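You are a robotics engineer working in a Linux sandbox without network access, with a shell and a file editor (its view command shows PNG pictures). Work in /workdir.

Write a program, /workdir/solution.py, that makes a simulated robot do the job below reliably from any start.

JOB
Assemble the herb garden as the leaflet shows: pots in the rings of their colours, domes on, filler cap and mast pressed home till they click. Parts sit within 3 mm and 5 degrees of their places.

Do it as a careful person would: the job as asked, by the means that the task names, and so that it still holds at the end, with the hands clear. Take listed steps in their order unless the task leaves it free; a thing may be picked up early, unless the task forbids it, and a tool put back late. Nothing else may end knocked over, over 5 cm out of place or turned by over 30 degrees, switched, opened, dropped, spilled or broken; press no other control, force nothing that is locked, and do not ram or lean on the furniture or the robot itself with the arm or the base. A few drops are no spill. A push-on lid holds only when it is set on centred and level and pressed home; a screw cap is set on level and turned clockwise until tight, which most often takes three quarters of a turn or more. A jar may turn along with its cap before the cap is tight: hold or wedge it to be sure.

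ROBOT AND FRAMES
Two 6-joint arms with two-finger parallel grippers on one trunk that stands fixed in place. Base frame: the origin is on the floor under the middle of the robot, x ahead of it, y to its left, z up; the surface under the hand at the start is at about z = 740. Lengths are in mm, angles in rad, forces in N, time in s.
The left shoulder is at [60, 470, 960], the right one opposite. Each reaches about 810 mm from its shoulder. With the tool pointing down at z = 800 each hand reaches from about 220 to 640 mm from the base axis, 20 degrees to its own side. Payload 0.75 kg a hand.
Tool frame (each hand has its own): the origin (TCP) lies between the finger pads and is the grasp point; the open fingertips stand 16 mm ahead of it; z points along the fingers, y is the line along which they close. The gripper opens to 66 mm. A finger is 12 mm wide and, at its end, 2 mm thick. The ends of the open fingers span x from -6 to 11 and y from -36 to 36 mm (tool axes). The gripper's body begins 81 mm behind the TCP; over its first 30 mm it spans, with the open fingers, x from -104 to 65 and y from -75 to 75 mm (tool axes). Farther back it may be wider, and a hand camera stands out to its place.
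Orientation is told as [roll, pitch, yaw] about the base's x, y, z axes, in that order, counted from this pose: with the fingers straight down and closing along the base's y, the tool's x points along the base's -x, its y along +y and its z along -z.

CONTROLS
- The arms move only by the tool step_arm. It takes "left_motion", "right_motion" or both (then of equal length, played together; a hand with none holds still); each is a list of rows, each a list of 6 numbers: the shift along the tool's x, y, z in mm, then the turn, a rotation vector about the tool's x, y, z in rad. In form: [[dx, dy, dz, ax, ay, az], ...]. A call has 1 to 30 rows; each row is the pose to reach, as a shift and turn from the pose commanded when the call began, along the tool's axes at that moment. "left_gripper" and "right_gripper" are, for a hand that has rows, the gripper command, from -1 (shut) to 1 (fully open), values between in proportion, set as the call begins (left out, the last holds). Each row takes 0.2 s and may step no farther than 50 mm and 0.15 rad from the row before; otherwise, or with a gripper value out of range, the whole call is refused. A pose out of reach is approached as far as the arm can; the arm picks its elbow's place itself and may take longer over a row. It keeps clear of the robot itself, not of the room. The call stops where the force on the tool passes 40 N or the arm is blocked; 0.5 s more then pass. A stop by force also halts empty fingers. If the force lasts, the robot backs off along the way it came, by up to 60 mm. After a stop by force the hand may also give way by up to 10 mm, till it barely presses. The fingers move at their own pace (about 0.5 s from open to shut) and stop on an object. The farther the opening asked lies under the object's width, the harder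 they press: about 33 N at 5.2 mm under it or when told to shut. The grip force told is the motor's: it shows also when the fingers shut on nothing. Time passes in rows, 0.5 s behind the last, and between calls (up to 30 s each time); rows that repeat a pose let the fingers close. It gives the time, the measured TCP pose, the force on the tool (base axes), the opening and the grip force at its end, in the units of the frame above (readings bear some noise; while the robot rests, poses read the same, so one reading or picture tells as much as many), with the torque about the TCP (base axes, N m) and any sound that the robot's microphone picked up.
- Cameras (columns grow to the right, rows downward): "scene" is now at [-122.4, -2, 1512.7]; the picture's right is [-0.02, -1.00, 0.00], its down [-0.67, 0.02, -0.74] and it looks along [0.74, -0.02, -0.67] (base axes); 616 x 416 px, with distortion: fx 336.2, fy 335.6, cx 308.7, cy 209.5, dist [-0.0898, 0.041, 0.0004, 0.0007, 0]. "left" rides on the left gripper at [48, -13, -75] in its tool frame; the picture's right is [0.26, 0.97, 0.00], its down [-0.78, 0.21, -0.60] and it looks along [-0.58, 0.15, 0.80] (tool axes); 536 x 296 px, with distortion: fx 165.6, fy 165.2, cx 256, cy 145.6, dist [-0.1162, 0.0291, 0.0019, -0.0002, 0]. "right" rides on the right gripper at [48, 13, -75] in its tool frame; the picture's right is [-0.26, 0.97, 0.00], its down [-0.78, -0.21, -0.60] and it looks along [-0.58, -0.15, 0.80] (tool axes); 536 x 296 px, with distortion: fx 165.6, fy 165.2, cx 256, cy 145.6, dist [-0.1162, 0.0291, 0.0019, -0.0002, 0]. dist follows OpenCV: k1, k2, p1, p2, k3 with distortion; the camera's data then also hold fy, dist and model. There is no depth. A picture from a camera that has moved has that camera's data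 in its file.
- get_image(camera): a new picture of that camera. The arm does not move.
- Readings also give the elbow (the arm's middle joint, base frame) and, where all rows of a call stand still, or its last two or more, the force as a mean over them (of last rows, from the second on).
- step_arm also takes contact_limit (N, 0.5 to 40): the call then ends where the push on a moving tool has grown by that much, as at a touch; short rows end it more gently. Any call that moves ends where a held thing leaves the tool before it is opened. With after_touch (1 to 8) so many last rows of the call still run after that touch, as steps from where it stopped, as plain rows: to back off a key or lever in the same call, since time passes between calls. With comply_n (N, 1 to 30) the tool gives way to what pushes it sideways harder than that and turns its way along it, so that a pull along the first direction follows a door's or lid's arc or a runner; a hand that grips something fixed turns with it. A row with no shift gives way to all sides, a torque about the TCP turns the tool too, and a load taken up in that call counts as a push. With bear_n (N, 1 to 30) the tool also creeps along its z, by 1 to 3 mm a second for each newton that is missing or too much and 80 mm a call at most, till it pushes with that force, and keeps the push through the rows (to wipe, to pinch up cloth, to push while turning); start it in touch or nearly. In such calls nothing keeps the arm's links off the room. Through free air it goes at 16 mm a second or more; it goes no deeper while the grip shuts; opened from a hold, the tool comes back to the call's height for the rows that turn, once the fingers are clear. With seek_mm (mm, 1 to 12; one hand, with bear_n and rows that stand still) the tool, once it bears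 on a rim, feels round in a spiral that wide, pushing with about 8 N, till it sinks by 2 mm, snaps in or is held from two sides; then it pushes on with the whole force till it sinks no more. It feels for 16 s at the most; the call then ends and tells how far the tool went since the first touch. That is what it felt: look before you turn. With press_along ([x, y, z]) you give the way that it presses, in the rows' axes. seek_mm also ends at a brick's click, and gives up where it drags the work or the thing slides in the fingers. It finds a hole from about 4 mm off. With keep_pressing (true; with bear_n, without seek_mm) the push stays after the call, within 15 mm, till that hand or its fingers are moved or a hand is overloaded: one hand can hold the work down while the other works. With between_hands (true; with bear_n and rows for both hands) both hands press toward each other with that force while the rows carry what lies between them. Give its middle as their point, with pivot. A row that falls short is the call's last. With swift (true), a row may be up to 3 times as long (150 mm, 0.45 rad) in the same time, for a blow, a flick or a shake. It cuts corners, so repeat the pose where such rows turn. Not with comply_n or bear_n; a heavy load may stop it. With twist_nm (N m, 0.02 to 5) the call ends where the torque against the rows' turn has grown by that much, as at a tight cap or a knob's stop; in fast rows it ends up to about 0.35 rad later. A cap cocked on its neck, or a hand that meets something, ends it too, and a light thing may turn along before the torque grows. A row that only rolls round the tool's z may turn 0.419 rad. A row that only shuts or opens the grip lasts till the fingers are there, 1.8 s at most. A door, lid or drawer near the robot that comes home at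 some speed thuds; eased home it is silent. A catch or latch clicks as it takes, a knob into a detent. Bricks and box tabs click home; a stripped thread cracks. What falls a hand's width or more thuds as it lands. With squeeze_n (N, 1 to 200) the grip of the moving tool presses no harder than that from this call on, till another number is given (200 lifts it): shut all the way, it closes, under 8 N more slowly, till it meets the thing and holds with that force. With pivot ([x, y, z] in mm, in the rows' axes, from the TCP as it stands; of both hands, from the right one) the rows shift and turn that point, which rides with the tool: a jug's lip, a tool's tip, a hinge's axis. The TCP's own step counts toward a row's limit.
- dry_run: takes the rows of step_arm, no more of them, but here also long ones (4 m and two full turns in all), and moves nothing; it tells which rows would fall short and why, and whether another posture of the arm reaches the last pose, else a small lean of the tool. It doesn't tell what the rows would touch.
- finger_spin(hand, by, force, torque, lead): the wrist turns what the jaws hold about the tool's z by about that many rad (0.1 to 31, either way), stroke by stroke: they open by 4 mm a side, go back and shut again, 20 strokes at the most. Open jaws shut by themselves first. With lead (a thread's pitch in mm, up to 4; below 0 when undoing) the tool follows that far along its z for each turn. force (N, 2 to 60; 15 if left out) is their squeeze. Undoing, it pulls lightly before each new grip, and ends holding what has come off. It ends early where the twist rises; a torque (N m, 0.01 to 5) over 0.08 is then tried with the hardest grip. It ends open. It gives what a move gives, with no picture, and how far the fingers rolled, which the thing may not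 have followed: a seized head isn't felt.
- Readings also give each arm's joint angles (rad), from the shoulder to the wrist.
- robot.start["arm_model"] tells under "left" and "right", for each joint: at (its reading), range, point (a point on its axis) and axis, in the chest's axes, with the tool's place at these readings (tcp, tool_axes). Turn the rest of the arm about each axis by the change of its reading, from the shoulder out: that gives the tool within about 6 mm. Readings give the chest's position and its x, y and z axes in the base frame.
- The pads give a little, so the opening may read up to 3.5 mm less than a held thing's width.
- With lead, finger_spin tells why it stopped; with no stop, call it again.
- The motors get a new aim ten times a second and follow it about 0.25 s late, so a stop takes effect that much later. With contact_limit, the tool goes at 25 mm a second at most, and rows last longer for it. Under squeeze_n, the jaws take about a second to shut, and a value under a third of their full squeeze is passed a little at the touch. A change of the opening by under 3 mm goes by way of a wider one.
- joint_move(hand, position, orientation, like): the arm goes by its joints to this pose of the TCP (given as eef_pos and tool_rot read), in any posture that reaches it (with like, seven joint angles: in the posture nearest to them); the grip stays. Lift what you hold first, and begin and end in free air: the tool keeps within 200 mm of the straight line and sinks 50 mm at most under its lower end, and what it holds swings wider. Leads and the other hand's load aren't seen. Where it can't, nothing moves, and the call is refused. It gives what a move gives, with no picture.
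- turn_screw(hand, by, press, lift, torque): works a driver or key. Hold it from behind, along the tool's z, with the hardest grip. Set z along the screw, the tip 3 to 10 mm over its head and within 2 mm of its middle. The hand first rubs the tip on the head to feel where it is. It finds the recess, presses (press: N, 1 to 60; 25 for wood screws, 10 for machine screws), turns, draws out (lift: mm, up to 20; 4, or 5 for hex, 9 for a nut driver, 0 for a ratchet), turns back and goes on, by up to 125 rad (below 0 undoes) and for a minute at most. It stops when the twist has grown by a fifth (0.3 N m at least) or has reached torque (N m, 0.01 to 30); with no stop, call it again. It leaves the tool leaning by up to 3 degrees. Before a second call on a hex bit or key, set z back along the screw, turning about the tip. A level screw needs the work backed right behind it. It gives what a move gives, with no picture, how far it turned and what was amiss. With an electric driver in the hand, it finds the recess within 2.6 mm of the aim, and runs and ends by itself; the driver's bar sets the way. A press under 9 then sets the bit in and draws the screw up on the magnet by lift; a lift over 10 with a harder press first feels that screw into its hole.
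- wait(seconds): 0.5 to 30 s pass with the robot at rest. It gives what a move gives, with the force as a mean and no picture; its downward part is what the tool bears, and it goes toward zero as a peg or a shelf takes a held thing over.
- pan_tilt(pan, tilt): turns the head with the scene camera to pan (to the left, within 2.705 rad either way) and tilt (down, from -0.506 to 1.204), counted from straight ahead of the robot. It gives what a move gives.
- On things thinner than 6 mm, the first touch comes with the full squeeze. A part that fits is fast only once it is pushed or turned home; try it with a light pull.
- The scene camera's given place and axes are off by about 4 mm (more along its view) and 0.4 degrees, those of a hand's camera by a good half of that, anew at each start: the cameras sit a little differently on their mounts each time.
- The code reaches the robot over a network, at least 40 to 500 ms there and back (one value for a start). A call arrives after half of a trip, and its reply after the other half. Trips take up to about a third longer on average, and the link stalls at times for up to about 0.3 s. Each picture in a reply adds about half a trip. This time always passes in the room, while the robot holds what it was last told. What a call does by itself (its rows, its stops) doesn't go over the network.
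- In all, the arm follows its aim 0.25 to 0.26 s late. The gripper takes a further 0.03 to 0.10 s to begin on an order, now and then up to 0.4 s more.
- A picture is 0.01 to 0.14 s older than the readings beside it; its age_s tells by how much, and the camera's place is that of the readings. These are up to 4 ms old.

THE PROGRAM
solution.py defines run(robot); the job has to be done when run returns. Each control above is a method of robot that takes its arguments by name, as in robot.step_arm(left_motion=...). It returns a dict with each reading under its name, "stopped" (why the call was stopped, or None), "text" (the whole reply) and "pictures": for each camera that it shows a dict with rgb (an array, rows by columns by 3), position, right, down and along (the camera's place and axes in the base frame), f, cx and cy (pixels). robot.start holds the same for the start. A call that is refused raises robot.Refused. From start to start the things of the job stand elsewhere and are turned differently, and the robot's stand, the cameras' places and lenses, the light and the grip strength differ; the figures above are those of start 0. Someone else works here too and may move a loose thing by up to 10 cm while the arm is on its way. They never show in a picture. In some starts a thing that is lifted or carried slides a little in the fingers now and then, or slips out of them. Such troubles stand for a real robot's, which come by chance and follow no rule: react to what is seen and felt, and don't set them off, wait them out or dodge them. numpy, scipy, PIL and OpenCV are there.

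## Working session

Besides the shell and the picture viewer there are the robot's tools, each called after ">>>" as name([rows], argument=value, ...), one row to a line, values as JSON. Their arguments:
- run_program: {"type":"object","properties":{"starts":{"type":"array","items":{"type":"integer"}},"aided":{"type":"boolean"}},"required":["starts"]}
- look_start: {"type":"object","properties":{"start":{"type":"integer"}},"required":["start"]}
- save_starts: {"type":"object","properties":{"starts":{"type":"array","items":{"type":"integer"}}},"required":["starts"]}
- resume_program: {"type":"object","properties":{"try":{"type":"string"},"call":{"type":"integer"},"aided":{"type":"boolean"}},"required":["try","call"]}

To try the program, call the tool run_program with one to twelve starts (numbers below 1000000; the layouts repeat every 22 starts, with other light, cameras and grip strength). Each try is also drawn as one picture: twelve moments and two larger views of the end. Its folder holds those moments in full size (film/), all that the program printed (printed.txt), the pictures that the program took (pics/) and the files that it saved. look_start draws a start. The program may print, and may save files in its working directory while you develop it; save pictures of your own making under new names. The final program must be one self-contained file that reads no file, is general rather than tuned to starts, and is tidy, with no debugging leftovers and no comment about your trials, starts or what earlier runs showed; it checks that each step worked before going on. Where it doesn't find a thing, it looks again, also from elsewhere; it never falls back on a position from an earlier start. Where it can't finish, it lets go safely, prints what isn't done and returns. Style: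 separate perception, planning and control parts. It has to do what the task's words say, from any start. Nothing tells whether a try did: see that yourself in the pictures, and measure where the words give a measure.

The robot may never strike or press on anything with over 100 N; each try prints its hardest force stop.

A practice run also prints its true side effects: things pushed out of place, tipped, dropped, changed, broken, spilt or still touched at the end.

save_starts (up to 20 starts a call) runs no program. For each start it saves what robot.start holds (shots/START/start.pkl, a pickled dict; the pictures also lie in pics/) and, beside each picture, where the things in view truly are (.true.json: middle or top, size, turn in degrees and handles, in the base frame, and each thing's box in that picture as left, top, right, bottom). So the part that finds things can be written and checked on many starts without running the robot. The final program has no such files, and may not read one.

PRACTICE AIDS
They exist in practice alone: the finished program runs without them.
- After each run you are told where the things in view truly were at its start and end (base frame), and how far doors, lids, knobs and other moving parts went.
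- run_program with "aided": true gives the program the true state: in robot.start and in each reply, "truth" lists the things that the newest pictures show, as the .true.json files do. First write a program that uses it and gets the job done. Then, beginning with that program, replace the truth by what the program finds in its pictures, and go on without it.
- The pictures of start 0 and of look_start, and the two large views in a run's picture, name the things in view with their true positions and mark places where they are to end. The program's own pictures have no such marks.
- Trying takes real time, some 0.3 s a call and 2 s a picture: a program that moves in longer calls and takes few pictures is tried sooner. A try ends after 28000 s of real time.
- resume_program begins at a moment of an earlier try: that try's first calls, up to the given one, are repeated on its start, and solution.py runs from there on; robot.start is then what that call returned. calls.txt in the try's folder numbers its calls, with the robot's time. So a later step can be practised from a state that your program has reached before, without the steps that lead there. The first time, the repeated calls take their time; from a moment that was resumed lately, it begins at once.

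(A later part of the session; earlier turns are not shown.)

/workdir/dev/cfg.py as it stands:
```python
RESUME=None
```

>>> run_program(starts=[301,302,303,304,305,306,307,308,309,310,311,312], aided=true)

```text
start 301: the program ran to its end; ended at 1142 s after 531 calls; force stops 0; side effects: none; picture: runs/027_start301/film.png
truly, at the start (base frame, mm): herb trough middle [540.0, -7.0, 776.0], turned -84.0 degrees; float gauge middle [443.0, -237.0, 781.0], turned -130.0 degrees; pot deck middle [516.0, 340.0, 755.0], turned -84.0 degrees; basil pot middle [357.0, -402.0, 777.0], turned -99.0 degrees; seedling dome middle [493.0, -436.0, 761.0], turned -114.0 degrees; thyme pot middle [522.0, -215.0, 777.0], turned -79.0 degrees; seedling dome middle [636.0, -348.0, 761.0], turned -54.0 degrees; sage pot middle [356.0, -209.0, 777.0], turned -109.0 degrees; seedling dome middle [660.0, -463.0, 761.0], turned -93.0 degrees; grow lamp middle [758.0, 276.0, 755.0], turned -111.0 degrees; filler cap middle [542.0, -306.0, 748.0], turned -87.0 degrees; lamp mast middle [628.0, -238.0, 863.0], turned -74.0 degrees; mast holder middle [628.0, -238.0, 760.0], turned -74.0 degrees
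truly, at the end (base frame, mm): herb trough middle [377.0, -2.0, 776.0], turned -90.0 degrees; float gauge middle [387.0, -107.0, 791.0], turned -136.0 degrees; pot deck middle [359.0, -2.0, 817.0], turned -90.0 degrees; basil pot middle [374.0, 91.0, 799.0], turned 20.0 degrees; seedling dome middle [372.0, -42.0, 834.0], turned -53.0 degrees; thyme pot middle [374.0, 25.0, 799.0], turned -51.0 degrees; seedling dome middle [375.0, 91.0, 834.0], turned -10.0 degrees; sage pot middle [373.0, -42.0, 799.0], turned 130.0 degrees; seedling dome middle [373.0, 25.0, 834.0], turned -34.0 degrees; grow lamp middle [407.0, -3.0, 976.0], turned -90.0 degrees; filler cap middle [330.0, -105.0, 817.0], turned -42.0 degrees; lamp mast middle [446.0, -3.0, 877.0], turned 0.0 degrees
dropped float
float, attempt 1: test drop
dropped cap
cap, attempt 1: test drop
dropped purple pot
purple pot, attempt 1: test drop
lamp, attempt 1: the lamp is not where it was
failed: []

start 302: the program ran to its end; ended at 1116 s after 430 calls; force stops 0; side effects: none; picture: runs/027_start302/film.png
truly, at the start (base frame, mm): herb trough middle [500.0, -11.0, 776.0], turned -101.0 degrees; float gauge middle [353.0, -207.0, 781.0], turned -107.0 degrees; pot deck middle [479.0, 327.0, 755.0], turned -98.0 degrees; basil pot middle [376.0, -367.0, 777.0], turned -96.0 degrees; seedling dome middle [547.0, -474.0, 761.0], turned -71.0 degrees; thyme pot middle [551.0, -256.0, 777.0], turned -88.0 degrees; seedling dome middle [635.0, -345.0, 761.0], turned -83.0 degrees; sage pot middle [476.0, -343.0, 777.0], turned -85.0 degrees; seedling dome middle [710.0, -443.0, 761.0], turned -106.0 degrees; grow lamp middle [652.0, 304.0, 755.0], turned -81.0 degrees;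 filler cap middle [561.0, -377.0, 748.0], turned -99.0 degrees; lamp mast middle [635.0, -251.0, 863.0], turned -81.0 degrees; mast holder middle [635.0, -251.0, 760.0], turned -81.0 degrees
truly, at the end (base frame, mm): herb trough middle [378.0, -32.0, 776.0], turned -114.0 degrees; float gauge middle [346.0, -131.0, 791.0], turned -101.0 degrees; pot deck middle [361.0, -23.0, 817.0], turned -114.0 degrees; basil pot middle [411.0, 55.0, 799.0], turned -50.0 degrees; seedling dome middle [410.0, 56.0, 834.0], turned 9.0 degrees; thyme pot middle [385.0, -5.0, 799.0], turned -79.0 degrees; seedling dome middle [384.0, -5.0, 834.0], turned -48.0 degrees; sage pot middle [357.0, -65.0, 799.0], turned -54.0 degrees; seedling dome middle [357.0, -65.0, 834.0], turned -54.0 degrees; grow lamp middle [652.0, 304.0, 755.0], turned -81.0 degrees; filler cap middle [293.0, -107.0, 817.0], turned -62.0 degrees; lamp mast middle [615.0, -202.0, 782.0], turned -81.0 degrees
dropped green pot
green pot, attempt 1: test drop
dropped mast
mast, attempt 1: test drop
mast, attempt 2: no way to hold the mast
mast, attempt 3: no way to hold the mast
mast, attempt 4: no way to hold the mast
mast, attempt 5: no way to hold the mast
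mast, attempt 6: no way to hold the mast
failed: ['mast']

start 303: the program ran to its end; ended at 1551 s after 495 calls; force stops 0; side effects: none; picture: runs/027_start303/film.png
truly, at the start (base frame, mm): herb trough middle [506.0, 4.0, 776.0], turned -90.0 degrees; float gauge middle [362.0, -212.0, 781.0], turned -89.0 degrees; pot deck middle [467.0, 296.0, 755.0], turned -93.0 degrees; basil pot middle [380.0, -336.0, 777.0], turned -99.0 degrees; seedling dome middle [474.0, -432.0, 761.0], turned -85.0 degrees; thyme pot middle [540.0, -218.0, 777.0], turned -86.0 degrees; seedling dome middle [642.0, -322.0, 761.0], turned -100.0 degrees; sage pot middle [482.0, -321.0, 777.0], turned -103.0 degrees; seedling dome middle [558.0, -443.0, 761.0], turned -101.0 degrees; grow lamp middle [671.0, 281.0, 755.0], turned -100.0 degrees; filler cap middle [432.0, -247.0, 748.0], turned -120.0 degrees; lamp mast middle [625.0, -200.0, 863.0], turned -97.0 degrees
truly, at the end (base frame, mm): herb trough middle [376.0, -9.0, 776.0], turned -101.0 degrees; float gauge middle [366.0, -113.0, 791.0], turned -72.0 degrees; pot deck middle [440.0, 237.0, 795.0], turned -83.0 degrees; basil pot middle [380.0, -336.0, 777.0], turned -99.0 degrees; seedling dome middle [474.0, -432.0, 761.0], turned -85.0 degrees; thyme pot middle [540.0, -218.0, 777.0], turned -86.0 degrees; seedling dome middle [642.0, -322.0, 761.0], turned -100.0 degrees; sage pot middle [482.0, -321.0, 777.0], turned -103.0 degrees; seedling dome middle [558.0, -443.0, 761.0], turned -101.0 degrees; grow lamp middle [671.0, 281.0, 755.0], turned -100.0 degrees; filler cap middle [432.0, -247.0, 748.0], turned -120.0 degrees; lamp mast middle [629.0, -194.0, 788.0], turned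 -122.0 degrees
float, attempt 1: the float does not go in
dropped deck
deck, attempt 1: test drop
deck, attempt 2: the deck is not found
deck, attempt 3: the deck is not found
deck, attempt 4: the deck is not found
deck, attempt 5: the deck is not found
deck, attempt 6: the deck is not found
dropped mast
mast, attempt 1: test drop
mast, attempt 2: no way to hold the mast
mast, attempt 3: no way to hold the mast
mast, attempt 4: no way to hold the mast
mast, attempt 5: no way to hold the mast
mast, attempt 6: no way to hold the mast
failed: ['deck', 'mast']

start 304: the program ran to its end; ended at 2038 s after 722 calls; force stops 0; side effects: hg basil is still touched; picture: runs/027_start304/film.png
truly, at the start (base frame, mm): herb trough middle [544.0, -37.0, 776.0], turned -86.0 degrees; float gauge middle [513.0, -242.0, 781.0], turned -88.0 degrees; pot deck middle [484.0, 295.0, 755.0], turned -107.0 degrees; basil pot middle [369.0, -289.0, 777.0], turned -84.0 degrees; seedling dome middle [446.0, -460.0, 761.0], turned -56.0 degrees; thyme pot middle [600.0, -227.0, 777.0], turned -94.0 degrees; seedling dome middle [644.0, -350.0, 761.0], turned -77.0 degrees; sage pot middle [451.0, -325.0, 777.0], turned -84.0 degrees; seedling dome middle [526.0, -428.0, 761.0], turned -90.0 degrees; grow lamp middle [686.0, 322.0, 755.0], turned -98.0 degrees; filler cap middle [524.0, -297.0, 748.0], turned -87.0 degrees; lamp mast middle [693.0, -228.0, 863.0], turned -89.0 degrees
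truly, at the end (base frame, mm): herb trough middle [384.0, -5.0, 776.0], turned -90.0 degrees; float gauge middle [395.0, -108.0, 791.0], turned -69.0 degrees; pot deck middle [366.0, -5.0, 817.0], turned -91.0 degrees; basil pot middle [418.0, -465.0, 977.0], turned -137.0 degrees; seedling dome middle [446.0, -460.0, 761.0], turned -56.0 degrees; thyme pot middle [600.0, -227.0, 777.0], turned -94.0 degrees; seedling dome middle [644.0, -350.0, 761.0], turned -77.0 degrees; sage pot middle [449.0, -326.0, 777.0], turned -84.0 degrees; seedling dome middle [526.0, -428.0, 761.0], turned -90.0 degrees; grow lamp middle [686.0, 322.0, 755.0], turned -98.0 degrees; filler cap middle [507.0, -94.0, 748.0], turned 54.0 degrees; lamp mast middle [693.0, -228.0, 863.0], turned -89.0 degrees; mast holder middle [693.0, -228.0, 760.0], turned -89.0 degrees
dropped float
float, attempt 1: test drop
dropped cap
cap, attempt 1: test drop
cap, attempt 2: the cap does not go in
cap, attempt 3: the cap does not go in
cap, attempt 4: the cap does not click
cap, attempt 5: the deck is not where it was
cap, attempt 6: the cap does not go in
dropped green pot
green pot, attempt 1: test drop
green pot, attempt 2: no clear way for the right arm
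green pot, attempt 3: no clear way for the right arm
green pot, attempt 4: no clear way for the right arm
green pot, attempt 5: no clear way for the right arm
green pot, attempt 6: no clear way for the right arm
yellow pot, attempt 1: no clear way for the right arm
yellow pot, attempt 2: no clear way for the right arm
yellow pot, attempt 3: no clear way for the right arm
yellow pot, attempt 4: no clear way for the right arm
yellow pot, attempt 5: no clear way for the right arm
yellow pot, attempt 6: no clear way for the right arm
purple pot, attempt 1: no clear way for the right arm
purple pot, attempt 2: no clear way for the right arm
purple pot, attempt 3: no clear way for the right arm
purple pot, attempt 4: no clear way for the right arm
purple pot, attempt 5: no clear way for the right arm
purple pot, attempt 6: no clear way for the right arm
mast, attempt 1: no clear way for the right arm
mast, attempt 2: no clear way for the right arm
mast, attempt 3: no clear way for the right arm
mast, attempt 4: no clear way for the right arm
mast, attempt 5: no clear way for the right arm
mast, attempt 6: no clear way for the right arm
failed: ['cap', 'green pot', 'yellow pot', 'purple pot', 'mast']

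start 305: the program ran to its end; ended at 1144 s after 499 calls; force stops 0; side effects: none; picture: runs/027_start305/film.png
truly, at the start (base frame, mm): herb trough middle [549.0, -37.0, 776.0], turned -103.0 degrees; float gauge middle [466.0, -257.0, 781.0], turned -104.0 degrees; pot deck middle [394.0, 291.0, 755.0], turned -87.0 degrees; basil pot middle [463.0, -412.0, 777.0], turned -89.0 degrees; seedling dome middle [539.0, -440.0, 761.0], turned -93.0 degrees; thyme pot middle [556.0, -241.0, 777.0], turned -88.0 degrees; seedling dome middle [675.0, -331.0, 761.0], turned -87.0 degrees; sage pot middle [382.0, -276.0, 777.0], turned -105.0 degrees; seedling dome middle [611.0, -453.0, 761.0], turned -66.0 degrees; grow lamp middle [556.0, 321.0, 755.0], turned -94.0 degrees; filler cap middle [560.0, -312.0, 748.0], turned -84.0 degrees; lamp mast middle [652.0, -254.0, 863.0], turned -90.0 degrees; mast holder middle [652.0, -254.0, 760.0], turned -90.0 degrees
truly, at the end (base frame, mm): herb trough middle [375.0, 2.0, 776.0], turned -89.0 degrees; float gauge middle [514.0, -229.0, 755.0], turned -6.0 degrees; pot deck middle [357.0, 3.0, 817.0], turned -89.0 degrees; basil pot middle [371.0, 96.0, 799.0], turned 16.0 degrees; seedling dome middle [371.0, -37.0, 834.0], turned -45.0 degrees; thyme pot middle [371.0, 30.0, 799.0], turned -72.0 degrees; seedling dome middle [371.0, 30.0, 834.0], turned -73.0 degrees; sage pot middle [372.0, -36.0, 799.0], turned -39.0 degrees; seedling dome middle [370.0, 96.0, 834.0], turned -7.0 degrees; grow lamp middle [556.0, 321.0, 755.0], turned -94.0 degrees; filler cap middle [330.0, -101.0, 817.0], turned -84.0 degrees; lamp mast middle [655.0, -165.0, 748.0], turned -66.0 degrees
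dropped float
float, attempt 1: test drop
float, attempt 2: no way to hold the float
float, attempt 3: no way to hold the float
float, attempt 4: no way to hold the float
float, attempt 5: no way to hold the float
float, attempt 6: no way to hold the float
dropped purple pot
purple pot, attempt 1: test drop
dropped purple dome
purple dome, attempt 1: test drop
dropped mast
mast, attempt 1: test drop
mast, attempt 2: no way to hold the mast
mast, attempt 3: no way to hold the mast
mast, attempt 4: no way to hold the mast
mast, attempt 5: no way to hold the mast
mast, attempt 6: no way to hold the mast
failed: ['float', 'mast']

start 306: the program ran to its end; ended at 895 s after 497 calls; force stops 0; side effects: none; picture: runs/027_start306/film.png
truly, at the start (base frame, mm): herb trough middle [575.0, -39.0, 776.0], turned -93.0 degrees; float gauge middle [418.0, -190.0, 781.0], turned -90.0 degrees; pot deck middle [430.0, 308.0, 755.0], turned -85.0 degrees; basil pot middle [360.0, -323.0, 777.0], turned -96.0 degrees; seedling dome middle [421.0, -466.0, 761.0], turned -98.0 degrees; thyme pot middle [546.0, -273.0, 777.0], turned -95.0 degrees; seedling dome middle [627.0, -356.0, 761.0], turned -81.0 degrees; sage pot middle [451.0, -304.0, 777.0], turned -67.0 degrees; seedling dome middle [661.0, -462.0, 761.0], turned -95.0 degrees; grow lamp middle [604.0, 264.0, 755.0], turned -82.0 degrees; filler cap middle [493.0, -391.0, 748.0], turned -77.0 degrees; lamp mast middle [641.0, -241.0, 863.0], turned -102.0 degrees; mast holder middle [641.0, -241.0, 760.0], turned -102.0 degrees
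truly, at the end (base frame, mm): herb trough middle [385.0, -16.0, 776.0], turned -103.0 degrees; float gauge middle [373.0, -121.0, 791.0], turned -103.0 degrees; pot deck middle [368.0, -12.0, 817.0], turned -103.0 degrees; basil pot middle [403.0, 75.0, 799.0], turned -132.0 degrees; seedling dome middle [372.0, -54.0, 834.0], turned -52.0 degrees; thyme pot middle [387.0, 10.0, 799.0], turned -66.0 degrees; seedling dome middle [402.0, 75.0, 834.0], turned -34.0 degrees; sage pot middle [373.0, -53.0, 799.0], turned -50.0 degrees; seedling dome middle [386.0, 10.0, 834.0], turned -33.0 degrees; grow lamp middle [414.0, -23.0, 976.0], turned -103.0 degrees; filler cap middle [318.0, -107.0, 817.0], turned -30.0 degrees; lamp mast middle [453.0, -32.0, 877.0], turned -13.0 degrees
dropped green pot
green pot, attempt 1: test drop
dropped lamp
lamp, attempt 1: test drop
failed: []

start 307: the program ran to its end; ended at 2918 s after 988 calls; force stops 0; side effects: none; picture: runs/027_start307/film.png
truly, at the start (base frame, mm): herb trough middle [499.0, -17.0, 776.0], turned -76.0 degrees; float gauge middle [325.0, -158.0, 781.0], turned -91.0 degrees; pot deck middle [478.0, 298.0, 755.0], turned -100.0 degrees; basil pot middle [378.0, -398.0, 777.0], turned -96.0 degrees; seedling dome middle [463.0, -465.0, 761.0], turned -62.0 degrees; thyme pot middle [553.0, -227.0, 777.0], turned -91.0 degrees; seedling dome middle [701.0, -354.0, 761.0], turned -64.0 degrees; sage pot middle [378.0, -323.0, 777.0], turned -84.0 degrees; seedling dome middle [655.0, -461.0, 761.0], turned -107.0 degrees; grow lamp middle [658.0, 328.0, 755.0], turned -102.0 degrees; filler cap middle [538.0, -308.0, 748.0], turned -112.0 degrees; lamp mast middle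 [643.0, -267.0, 863.0], turned -91.0 degrees; mast holder middle [643.0, -267.0, 760.0], turned -91.0 degrees
truly, at the end (base frame, mm): herb trough middle [378.0, 5.0, 776.0], turned -89.0 degrees; float gauge middle [390.0, -99.0, 791.0], turned -106.0 degrees; pot deck middle [360.0, 5.0, 817.0], turned -89.0 degrees; basil pot middle [373.0, 97.0, 799.0], turned -129.0 degrees; seedling dome middle [197.0, -277.0, 761.0], turned -47.0 degrees; thyme pot middle [375.0, 32.0, 799.0], turned -62.0 degrees; seedling dome middle [374.0, 31.0, 834.0], turned -33.0 degrees; sage pot middle [374.0, -35.0, 799.0], turned -53.0 degrees; seedling dome middle [442.0, -358.0, 761.0], turned -74.0 degrees; grow lamp middle [408.0, 5.0, 976.0], turned -89.0 degrees; filler cap middle [345.0, -146.0, 758.0], turned -7.0 degrees; lamp mast middle [448.0, 6.0, 877.0], turned 1.0 degrees; mast holder middle [642.0, -269.0, 760.0], turned -92.0 degrees
cap, attempt 1: the cap is not where it was
dropped cap
cap, attempt 2: test drop
cap, attempt 3: the cap is not found
cap, attempt 4: the cap is not found
cap, attempt 5: the cap is not found
cap, attempt 6: the cap is not found
dropped green dome
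green dome, attempt 1: test drop
green dome, attempt 2: the green dome is not found
green dome, attempt 3: the green dome is not where it was
green dome, attempt 4: the green dome is not found
green dome, attempt 5: the green dome is not where it was
green dome, attempt 6: the green dome is not found
dropped purple dome
purple dome, attempt 1: test drop
purple dome, attempt 2: the purple dome is not found
purple dome, attempt 3: no way to hold the purple dome
purple dome, attempt 4: the purple dome is not found
purple dome, attempt 5: the purple dome is not found
purple dome, attempt 6: the purple dome is not found
dropped lamp
lamp, attempt 1: test drop
failed: ['cap', 'green dome', 'purple dome']

start 308: the program ran to its end; ended at 1800 s after 483 calls; force stops 0; side effects: none; picture: runs/027_start308/film.png
truly, at the start (base frame, mm): herb trough middle [563.0, -26.0, 776.0], turned -98.0 degrees; float gauge middle [408.0, -164.0, 781.0], turned -105.0 degrees; pot deck middle [441.0, 296.0, 755.0], turned -93.0 degrees; basil pot middle [372.0, -375.0, 777.0], turned -56.0 degrees; seedling dome middle [463.0, -443.0, 761.0], turned -100.0 degrees; thyme pot middle [526.0, -246.0, 777.0], turned -81.0 degrees; seedling dome middle [644.0, -340.0, 761.0], turned -78.0 degrees; sage pot middle [384.0, -263.0, 777.0], turned -54.0 degrees; seedling dome middle [626.0, -438.0, 761.0], turned -52.0 degrees; grow lamp middle [619.0, 284.0, 755.0], turned -72.0 degrees; filler cap middle [466.0, -332.0, 748.0], turned -66.0 degrees; lamp mast middle [626.0, -256.0, 863.0], turned -82.0 degrees
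truly, at the end (base frame, mm): herb trough middle [379.0, -16.0, 776.0], turned -102.0 degrees; float gauge middle [367.0, -120.0, 791.0], turned -102.0 degrees; pot deck middle [362.0, -11.0, 817.0], turned -102.0 degrees; basil pot middle [395.0, 76.0, 799.0], turned -83.0 degrees; seedling dome middle [381.0, 11.0, 834.0], turned -41.0 degrees; thyme pot middle [382.0, 12.0, 799.0], turned -35.0 degrees; seedling dome middle [367.0, -52.0, 834.0], turned -74.0 degrees; sage pot middle [368.0, -53.0, 799.0], turned -38.0 degrees; seedling dome middle [679.0, -311.0, 762.0], turned -25.0 degrees; grow lamp middle [619.0, 284.0, 755.0], turned -72.0 degrees; filler cap middle [312.0, -107.0, 817.0], turned -19.0 degrees; lamp mast middle [614.0, -182.0, 776.0], turned 36.0 degrees; mast holder middle [624.0, -257.0, 760.0], turned -82.0 degrees
dropped green dome
green dome, attempt 1: test drop
green dome, attempt 2: the green dome is not where it was
green dome, attempt 3: the green dome is not where it was
green dome, attempt 4: no way to hold the green dome
green dome, attempt 5: no way to hold the green dome
green dome, attempt 6: no way to hold the green dome
dropped mast
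mast, attempt 1: test drop
mast, attempt 2: no way to hold the mast
mast, attempt 3: no way to hold the mast
mast, attempt 4: no way to hold the mast
mast, attempt 5: no way to hold the mast
mast, attempt 6: no way to hold the mast
failed: ['green dome', 'mast']

start 309: the program ran to its end; ended at 1091 s after 394 calls; force stops 0; side effects: none; picture: runs/027_start309/film.png
truly, at the start (base frame, mm): herb trough middle [578.0, -9.0, 776.0], turned -82.0 degrees; float gauge middle [429.0, -175.0, 781.0], turned -70.0 degrees; pot deck middle [418.0, 308.0, 755.0], turned -95.0 degrees; basil pot middle [369.0, -361.0, 777.0], turned -88.0 degrees; seedling dome middle [455.0, -408.0, 761.0], turned -126.0 degrees; thyme pot middle [561.0, -229.0, 777.0], turned -110.0 degrees; seedling dome middle [692.0, -324.0, 761.0], turned -63.0 degrees; sage pot middle [477.0, -305.0, 777.0], turned -96.0 degrees; seedling dome middle [548.0, -461.0, 761.0], turned -74.0 degrees; grow lamp middle [574.0, 283.0, 755.0], turned -84.0 degrees; filler cap middle [608.0, -333.0, 748.0], turned -74.0 degrees; lamp mast middle [672.0, -215.0, 863.0], turned -88.0 degrees
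truly, at the end (base frame, mm): herb trough middle [376.0, -3.0, 776.0], turned -90.0 degrees; float gauge middle [388.0, -106.0, 791.0], turned -130.0 degrees; pot deck middle [358.0, -2.0, 817.0], turned -90.0 degrees; basil pot middle [372.0, 91.0, 799.0], turned 148.0 degrees; seedling dome middle [371.0, 24.0, 834.0], turned -83.0 degrees; thyme pot middle [371.0, 24.0, 799.0], turned -75.0 degrees; seedling dome middle [692.0, -324.0, 761.0], turned -63.0 degrees; sage pot middle [730.0, -147.0, 765.0], turned 137.0 degrees; seedling dome middle [371.0, 90.0, 834.0], turned -44.0 degrees; grow lamp middle [574.0, 283.0, 755.0], turned -84.0 degrees; filler cap middle [329.0, -106.0, 817.0], turned -29.0 degrees; lamp mast middle [649.0, -14.0, 748.0], turned -122.0 degrees
green pot, attempt 1: the green pot is not where it was
dropped green pot
green pot, attempt 2: test drop
dropped purple pot
purple pot, attempt 1: test drop
purple pot, attempt 2: no way to hold the purple pot
purple pot, attempt 3: no way to hold the purple pot
purple pot, attempt 4: no way to hold the purple pot
purple pot, attempt 5: no way to hold the purple pot
purple pot, attempt 6: no way to hold the purple pot
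dropped mast
mast, attempt 1: test drop
mast, attempt 2: no way to hold the mast
mast, attempt 3: no way to hold the mast
mast, attempt 4: no way to hold the mast
mast, attempt 5: no way to hold the mast
mast, attempt 6: no way to hold the mast
failed: ['purple pot', 'mast']

start 310: the program ran to its end; ended at 2064 s after 813 calls; force stops 0; side effects: none; picture: runs/027_start310/film.png
truly, at the start (base frame, mm): herb trough middle [554.0, -40.0, 776.0], turned -98.0 degrees; float gauge middle [399.0, -166.0, 781.0], turned -75.0 degrees; pot deck middle [471.0, 287.0, 755.0], turned -86.0 degrees; basil pot middle [349.0, -330.0, 777.0], turned -96.0 degrees; seedling dome middle [539.0, -436.0, 761.0], turned -66.0 degrees; thyme pot middle [550.0, -269.0, 777.0], turned -87.0 degrees; seedling dome middle [641.0, -344.0, 761.0], turned -107.0 degrees; sage pot middle [468.0, -301.0, 777.0], turned -97.0 degrees; seedling dome middle [624.0, -476.0, 761.0], turned -109.0 degrees; grow lamp middle [696.0, 271.0, 755.0], turned -59.0 degrees; filler cap middle [424.0, -383.0, 748.0], turned -55.0 degrees; lamp mast middle [635.0, -245.0, 863.0], turned -90.0 degrees; mast holder middle [635.0, -245.0, 760.0], turned -90.0 degrees
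truly, at the end (base frame, mm): herb trough middle [383.0, -13.0, 776.0], turned -102.0 degrees; pot deck middle [365.0, -9.0, 817.0], turned -102.0 degrees; basil pot middle [398.0, 79.0, 799.0], turned 11.0 degrees; seedling dome middle [398.0, 79.0, 834.0], turned 27.0 degrees; thyme pot middle [384.0, 14.0, 799.0], turned -71.0 degrees; seedling dome middle [371.0, -50.0, 834.0], turned -76.0 degrees; sage pot middle [371.0, -51.0, 799.0], turned -64.0 degrees; seedling dome middle [383.0, 13.0, 834.0], turned -46.0 degrees; grow lamp middle [412.0, -19.0, 976.0], turned -102.0 degrees; filler cap middle [317.0, -105.0, 817.0], turned -24.0 degrees; lamp mast middle [450.0, -28.0, 877.0], turned -12.0 degrees; mast holder middle [633.0, -246.0, 760.0], turned -91.0 degrees
dropped float
float, attempt 1: test drop
float, attempt 2: the float is not found
float, attempt 3: the float is not found
float, attempt 4: the float is not found
float, attempt 5: the float is not found
float, attempt 6: the float is not found
purple dome, attempt 1: the purple dome is not where it was
dropped lamp
lamp, attempt 1: test drop
failed: ['float']

start 311: the program ran to its end; ended at 1059 s after 542 calls; force stops 5, the hardest at 45 N; side effects: none; picture: runs/027_start311/film.png
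truly, at the start (base frame, mm): herb trough middle [566.0, -15.0, 776.0], turned -78.0 degrees; float gauge middle [366.0, -145.0, 781.0], turned -120.0 degrees; pot deck middle [396.0, 311.0, 755.0], turned -101.0 degrees; basil pot middle [358.0, -292.0, 777.0], turned -51.0 degrees; seedling dome middle [462.0, -457.0, 761.0], turned -56.0 degrees; thyme pot middle [540.0, -260.0, 777.0], turned -75.0 degrees; seedling dome middle [677.0, -347.0, 761.0], turned -92.0 degrees; sage pot middle [451.0, -299.0, 777.0], turned -87.0 degrees; seedling dome middle [621.0, -468.0, 761.0], turned -109.0 degrees; grow lamp middle [629.0, 341.0, 755.0], turned -100.0 degrees; filler cap middle [598.0, -363.0, 748.0], turned -92.0 degrees; lamp mast middle [648.0, -253.0, 863.0], turned -104.0 degrees
truly, at the end (base frame, mm): herb trough middle [379.0, -3.0, 776.0], turned -89.0 degrees; float gauge middle [391.0, -106.0, 791.0], turned 166.0 degrees; pot deck middle [361.0, -2.0, 817.0], turned -89.0 degrees; basil pot middle [373.0, 90.0, 799.0], turned -110.0 degrees; seedling dome middle [374.0, 91.0, 834.0], turned -19.0 degrees; thyme pot middle [374.0, 24.0, 799.0], turned -43.0 degrees; seedling dome middle [374.0, 24.0, 834.0], turned -60.0 degrees; sage pot middle [376.0, -42.0, 799.0], turned -54.0 degrees; seedling dome middle [376.0, -42.0, 834.0], turned -133.0 degrees; grow lamp middle [629.0, 341.0, 755.0], turned -100.0 degrees; filler cap middle [334.0, -106.0, 817.0], turned -87.0 degrees; lamp mast middle [413.0, -308.0, 748.0], turned 1.0 degrees
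dropped cap
cap, attempt 1: test drop
green pot, attempt 1: the green pot is not where it was
dropped purple dome
purple dome, attempt 1: test drop
dropped mast
mast, attempt 1: test drop
mast, attempt 2: stopped in row 2 (right hand): the force on the tool passed its limit at 44 N (the readings are from after the stop); the commanded p
mast, attempt 3: stopped in row 1 (right hand): the force on the tool passed its limit at 40 N (the readings are from after the stop); the commanded p
mast, attempt 4: stopped in row 1 (right hand): the force on the tool passed its limit at 45 N (the readings are from after the stop); the commanded p
mast, attempt 5: stopped in row 1 (right hand): the force on the tool passed its limit at 40 N (the readings are from after the stop); the commanded p
mast, attempt 6: stopped in row 1 (right hand): the force on the tool passed its limit at 40 N (the readings are from after the stop); the commanded p
failed: ['mast']

start 312: the program ran to its end; ended at 988 s after 518 calls; force stops 0; side effects: none; picture: runs/027_start312/film.png
truly, at the start (base frame, mm): herb trough middle [579.0, -43.0, 776.0], turned -94.0 degrees; float gauge middle [502.0, -223.0, 781.0], turned -84.0 degrees; pot deck middle [454.0, 285.0, 755.0], turned -65.0 degrees; basil pot middle [361.0, -415.0, 777.0], turned -59.0 degrees; seedling dome middle [454.0, -475.0, 761.0], turned -100.0 degrees; thyme pot middle [560.0, -296.0, 777.0], turned -91.0 degrees; seedling dome middle [647.0, -357.0, 761.0], turned -73.0 degrees; sage pot middle [389.0, -240.0, 777.0], turned -109.0 degrees; seedling dome middle [531.0, -421.0, 761.0], turned -90.0 degrees; grow lamp middle [665.0, 276.0, 755.0], turned -104.0 degrees; filler cap middle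 [572.0, -358.0, 748.0], turned -92.0 degrees; lamp mast middle [639.0, -245.0, 863.0], turned -91.0 degrees; mast holder middle [639.0, -245.0, 760.0], turned -91.0 degrees
truly, at the end (base frame, mm): herb trough middle [374.0, -29.0, 776.0], turned -109.0 degrees; float gauge middle [350.0, -131.0, 791.0], turned -87.0 degrees; pot deck middle [357.0, -24.0, 817.0], turned -109.0 degrees; basil pot middle [401.0, 58.0, 799.0], turned 59.0 degrees; seedling dome middle [400.0, 59.0, 834.0], turned 11.0 degrees; thyme pot middle [379.0, -3.0, 799.0], turned -19.0 degrees; seedling dome middle [357.0, -67.0, 834.0], turned -32.0 degrees; sage pot middle [357.0, -66.0, 799.0], turned -92.0 degrees; seedling dome middle [378.0, -3.0, 834.0], turned -34.0 degrees; grow lamp middle [402.0, -39.0, 976.0], turned -109.0 degrees; filler cap middle [296.0, -112.0, 817.0], turned 12.0 degrees; lamp mast middle [440.0, -52.0, 877.0], turned -19.0 degrees
dropped cap
cap, attempt 1: test drop
failed: []
```

```bash
cd /workdir; ls; wc -l src/*; cat dev/build.sh dev/res.sh dev/lg.sh; ls runs | tail -15
```

```text
__pycache__
c.png
dev
m.png
m2.png
mont.py
pics
runs
shots
solution.py
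src
src_ctx5_start
start0
   155 src/a_geometry.py
   136 src/b_shape.py
   282 src/c_parts.py
   198 src/d_view.py
    37 src/e_handcam.py
    87 src/e_layout.py
   150 src/e_survey.py
    63 src/f_kinematics.py
   153 src/g_routes.py
    51 src/h_calibration.py
   163 src/i_choices.py
   167 src/m_arm.py
   131 src/m_body.py
   144 src/n_fitting.py
   267 src/p_job.py
     4 src/z_run.py
  2188 total
#!/bin/bash
# build.sh [dev files...] -> solution.py
cd /workdir; cat src/[a-z]_*.py > solution.py
for f in "$@"; do cat dev/$f >> solution.py; done
python -m py_compile solution.py && wc -l solution.py
#!/bin/bash
# res.sh [RUNDIR step [nsteps]] : builds the dev solution, with resume if given
cd /workdir/dev
if [ -n "$1" ]; then echo "RESUME = ('$1', '$2', ${3:-99})" > cfg.py; grep "== $2:" ../runs/$1/log.txt; else echo "RESUME = None" > cfg.py; fi
./build.sh devlib.py cfg.py
#!/bin/bash
# lg.sh run start [from-pattern] [lines]
f=/workdir/runs/$(printf %03d $1)_start$2/log.txt
if [ -n "$3" ]; then grep -A${4:-15} -- "$3" $f | cut -c1-210; else cut -c1-210 $f; fi
026_start200
026_start201
026_start202
027_start301
027_start302
027_start303
027_start304
027_start305
027_start306
027_start307
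027_start308
027_start309
027_start310
027_start311
027_start312
```

```bash
cd /workdir; cat src/p_job.py src/z_run.py
```

```text
class Job:
    """The steps of the assembly, each tried anew after a setback."""

    ATTEMPTS = 6

    def __init__(self, robot):
        self.body = Body(robot)
        self.link, self.arms, self.layout = self.body.link, self.body.arms, self.body.layout

    # ---- taking a part

    def close_in(self, arm, name, grip):
        """Bring the open fingers round a thing, steering by the hand's camera; gives its pose."""
        opening = min(grip_width(SHAPES[name], grip) + 24, 66)
        self.body.travel(arm, backed(self.layout.where[name] @ grip, 70), opening=opening)
        doubt = 7.0
        for distance in (22, 0, 0, 0, 0):
            fit = self.layout.sight(arm.look(), name, doubt)
            if fit is None or not fit.count:
                raise Setback(f"the {name} is not where it was")
            self.layout.correct(name, fit.T)
            goal, doubt = backed(fit.T @ grip, distance), 1.5
            if arm.miss(goal) < 2.2:
                break
            arm.steer(goal, step=15)
        return fit.T

    def read_holder(self, arm):
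        """The mast's own faces do not show how it is turned; its holder does."""
        self.body.face(arm, apply(self.layout.where["holder"], 20 * Z), 220, 0, 25)
        fit = self.layout.sight(arm.look(), "holder", 15)
        if fit is None:
            raise Setback("the mast's holder is not where it was")
        self.layout.correct("holder", fit.T)
        self.layout.put("mast", lifted(self.layout.where["holder"], 8))

    def take(self, name):
        """Grip the part and lift it; tells whether it can be fitted from that grip."""
        part, arm, where = PARTS[name], self.arms[PARTS[name].hand], self.layout.where
        if name not in where:
            raise Setback(f"the {name} is not found")
        if name == "mast" and "holder" in where and norm((where[name] - lifted(where["holder"], 8))[:3, 3]) < 20:
            self.read_holder(arm)
        seat, room = self.layout.seat(name), self.body.room(arm, name)
        cost, grip = best_grip(part, where[name], seat, room)
        if cost == np.inf:
            grip = Regrasp(part, seat, room).next_grip(where[name])
        if grip is None:
            raise Setback(f"no way to hold the {name}")
        lies = self.close_in(arm, name, grip)
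        held = squared(inv(arm.tool) @ lies, grip)
        self.layout.handled.add(name)
        arm.grip(0)
        if abs(arm.opening + 0.5 - grip_width(part.shape, grip)) > 5:
            raise Setback(f"the fingers did not close on the {name}")
        del where[name]
        arm.cargo, arm.held = name, held
        if part.clicks:
            self.link.catch = "open"
        arm.glide(lifted(arm.tool, 45), step=10)
        self.body.check_hold(arm)
        sunk = part.shape.lowest(lies) + 45 - part.shape.lowest(arm.tool @ arm.held)
        if sunk > 8:
            arm.glide(lifted(arm.tool, sunk), step=10)
        return cost < np.inf

    def put_down(self, arm):
        """Set the held part on a clear spot of the table, where it is best taken anew."""
        self.body.check_hold(arm)
        name, plan = arm.cargo, Regrasp(PARTS[arm.cargo], self.layout.seat(arm.cargo), self.body.room(arm))
        place, tool = plan.next_place(arm.held)
        if tool is None:
            raise Setback(f"no room to put the {name} down")
        self.body.travel(arm, lifted(tool, 25))
        arm.steer(lifted(tool, 6), step=8)
        arm.glide(lifted(tool, -3), step=3)
        self.let_go(arm)
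        self.layout.put(name, place)

    def take_to_fit(self, name):
        for _ in range(REGRASPS + 1):
            if self.take(name):
                return
            self.put_down(self.arms[PARTS[name].hand])
        raise Setback(f"no good grip on the {name}")

    # ---- fitting a part

    def carry_over(self, arm):
        """Bring the held part above its seat; a big one stops higher up first, in case it has slid."""
        part, seat = PARTS[arm.cargo], self.layout.seat(arm.cargo)
        arm.held = arm.held @ inv(best_turn(part, seat, arm.held, self.body.room(arm))[1])
        above = lifted(seat, part.entry + HOVER)
        if part.watch:
            self.body.travel(arm, drawn_in(arm.side, lifted(above, 25) @ inv(arm.held), REACH - 10))
            self.body.check_hold(arm)
        self.body.travel(arm, above @ inv(arm.held))

    def clicked(self, name):
        return PARTS[name].clicks and self.link.catch == "shut"

    def let_go(self, arm):
        """Leave the held part where it is; one that has clicked home is fitted."""
        name, arm.cargo = arm.cargo, None
        self.layout.where[name] = arm.tool @ arm.held
        if self.clicked(name):
            self.layout.where[name] = self.layout.seat(name)
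            self.layout.fitted.append(name)
        arm.release()

    def seen_offset(self, name, eye):
        """How a part that should be on its seat lies there, or None where it is not seen."""
        part, view, hand = PARTS[name], eye.look(), self.body.hands(eye)
        base = self.layout.sight(view, part.base, 3.0, hand)
        found = base and self.layout.track(view, name, base.carrying(part.seat, 0.2 * self.layout.PLAY),
                                           slack_of(1.5, 1.5, 1.5, 1.5), slack_of(4, 4, 6, 4), hand)
        return inv(found[1]) @ found[0].T if found and found[0].support > 0.55 else None

    def check_seated(self, name, eye, turns=(None, -25, 25)):
        """Whether a view shows the part in its place; the turn None is the view from where the eye is."""
        seat = self.layout.where[name] = self.layout.seat(name)
        for turn in turns:
            if turn:
                self.body.face(eye, apply(seat, 20 * Z), 190, turn, 30)
            offset = self.seen_offset(name, eye)
            if offset is not None and norm(offset[:3, 3]) < 3.5 and tilt_of(offset) < 4 * DEG:
                self.layout.fitted.append(name)
                return True
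        if offset is None:
            del self.layout.where[name]
        else:
            self.layout.where[name] = seat @ offset
        return False

    def fit_part(self, name):
        arm = self.arms[PARTS[name].hand]
        if arm.cargo is None:
            if name in self.layout.handled and not self.layout.on_table(name) and self.check_seated(name, arm, (-25, 25)):
                return
            self.take_to_fit(name)
        self.carry_over(arm)
        fitting = Fitting(self.body, arm)
        fitting.seat_part()
        self.let_go(arm)
        if name not in self.layout.fitted and not self.check_seated(name, fitting.eye):
            raise Setback(f"the {name} does not sit right")

    def press_again(self):
        """Shut the catch that has sprung open, which is the one shut last."""
        name = [name for name in self.layout.fitted if name in PRESS_GRIPS][-1]
        part, arm = PARTS[name], self.arms[PARTS[name].hand]
        lies, room = self.layout.where[name], self.body.room(arm, name, "mast")
        cost, grip = easiest([turn @ grip for grip in PRESS_GRIPS[name] for turn in part.turns[::2]],
                             lambda g: taking_effort(arm.side, lies @ g, room, grip_width(part.shape, g) + 12))
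        if cost == np.inf:
            raise Setback(f"no way to hold the {name}")
        self.close_in(arm, name, grip)
        arm.grip(0)
        for newtons in PUSHES:
            if self.link.catch == "open":
                arm.press(0, newtons)
        arm.release()
        if self.link.catch == "open":
            raise Setback(f"no click under the {name}")

    # ---- the trough

    def draw_trough_near(self):
        """Draw the trough to where both arms reach all of it."""
        start = self.layout.where["trough"]
        goal = best_trough_place(start, self.layout.things("trough", *self.layout.fitted))
        if goal is start:
            return
        grips = {}
        for arm, sign in zip(self.arms.values(), (-1, 1)):
            room = self.body.room(arm, "trough")
            options = [grip for y in (-25, -40, -10) for grip in grips_at((133.5 * sign, y, 61), (15, 25, 35, 45), np.pi / 2)]
            grips[arm] = easiest(options, lambda g: sum(taking_effort(arm.side, T @ g, room, 34) for T in (start, goal)))[1]
            self.close_in(arm, "trough", grips[arm])
        for arm in grips:
            arm.grip(0)
        start = self.layout.where["trough"]
        way = straight(start, goal, 8)
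        pull = 8 * unit((goal - start)[:3, 3])
        holds = {arm: inv(start) @ arm.tool for arm in grips}
        paths = {arm: follow(arm.side, arm.q, [T @ hold for T in way], 0.0) for arm, hold in holds.items()}
        if None in paths.values():
            raise Setback("the arms cannot draw the trough that way")
        play({arm: arm.rows(path, pull) for arm, path in paths.items()})
        play({arm: arm.rows([arm.q], 0 * pull) for arm in grips})
        ends = [arm.tool @ inv(hold) for arm, hold in holds.items()]
        self.layout.put("trough", levelled(sum(ends) / 2, TABLE_Z))
        for arm in grips:
            arm.grip(30)
        for arm in grips:
            arm.glide(backed(arm.tool, 70), step=15)
        fit = self.layout.sight(arm.look(), "trough", 5)
        if fit is None:
            raise Setback("the trough did not follow the hands")
        self.layout.correct("trough", fit.T)

    # ---- setbacks

    def back_off(self, arm):
        """Take a hand out of touch, with what it still holds."""
        if arm.cargo and arm.opening < grip_width(SHAPES[arm.cargo], inv(arm.held)) / 2:
            arm.cargo = None
        if norm((arm.tool - arm.home)[:3, 3]) < 40:
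            return
        if arm.cargo is None:
            arm.release()
        elif self.clicked(arm.cargo):
            self.let_go(arm)
        else:
            self.body.check_hold(arm)
            arm.glide(drawn_in(arm.side, lifted(arm.tool, PARTS[arm.cargo].entry + 10), REACH), step=8)

    def renew_grip(self, arm, anyway):
        """Put a held part down if it cannot be fitted as it is held, or anyway."""
        if arm.cargo is None:
            return
        if anyway or best_turn(PARTS[arm.cargo], self.layout.seat(arm.cargo), arm.held, self.body.room(arm))[0] == np.inf:
            self.put_down(arm)

    def recover(self, regrip):
        """Take both hands out of the way after a setback; with regrip, empty them too."""
        moves = (lambda arm: self.link("wait", seconds=0.5), self.back_off,
                 lambda arm: self.renew_grip(arm, regrip), self.body.go_home)
        for move, arm in itertools.product(moves, self.arms.values()):
            try:
                move(arm)
            except Setback as setback:
                print(f"While backing off: {setback}")

    def attempt(self, title, step):
        """Try a step until it works; tells whether it did."""
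        for attempt in range(1, self.ATTEMPTS + 1):
            try:
                self.body.survey(("trough", "holder", title) if attempt > 1 else (), title != "calibration")
                step()
                for arm in self.arms.values():
                    self.body.go_home(arm)
                return True
            except Setback as setback:
                print(f"{title}, attempt {attempt}: {setback}")
                self.recover(regrip=attempt in (3, self.ATTEMPTS))
                if title in self.layout.fitted:
                    return True
        return False

    def secure(self):
        return self.link.catch != "open" or self.attempt("pressing home", self.press_again)

    def steps(self):
        steps = [(name, lambda name=name: self.fit_part(name)) for name in PARTS]
        steps.insert(1, ("drawing the trough near", self.draw_trough_near))
        return [("calibration", self.body.calibrate)] + steps

    def assemble(self):
        for arm in self.arms.values():
            arm.park()
        if all(self.attempt(*step) and self.secure() for step in self.steps()):
            return print("The herb garden is assembled.")
        undone = [name for name in PARTS if name not in self.layout.fitted]
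        print("Not done:", ", ".join(undone + ["a catch is open"] * (self.link.catch == "open")))


def run(robot):
    Job(robot).assemble()
```

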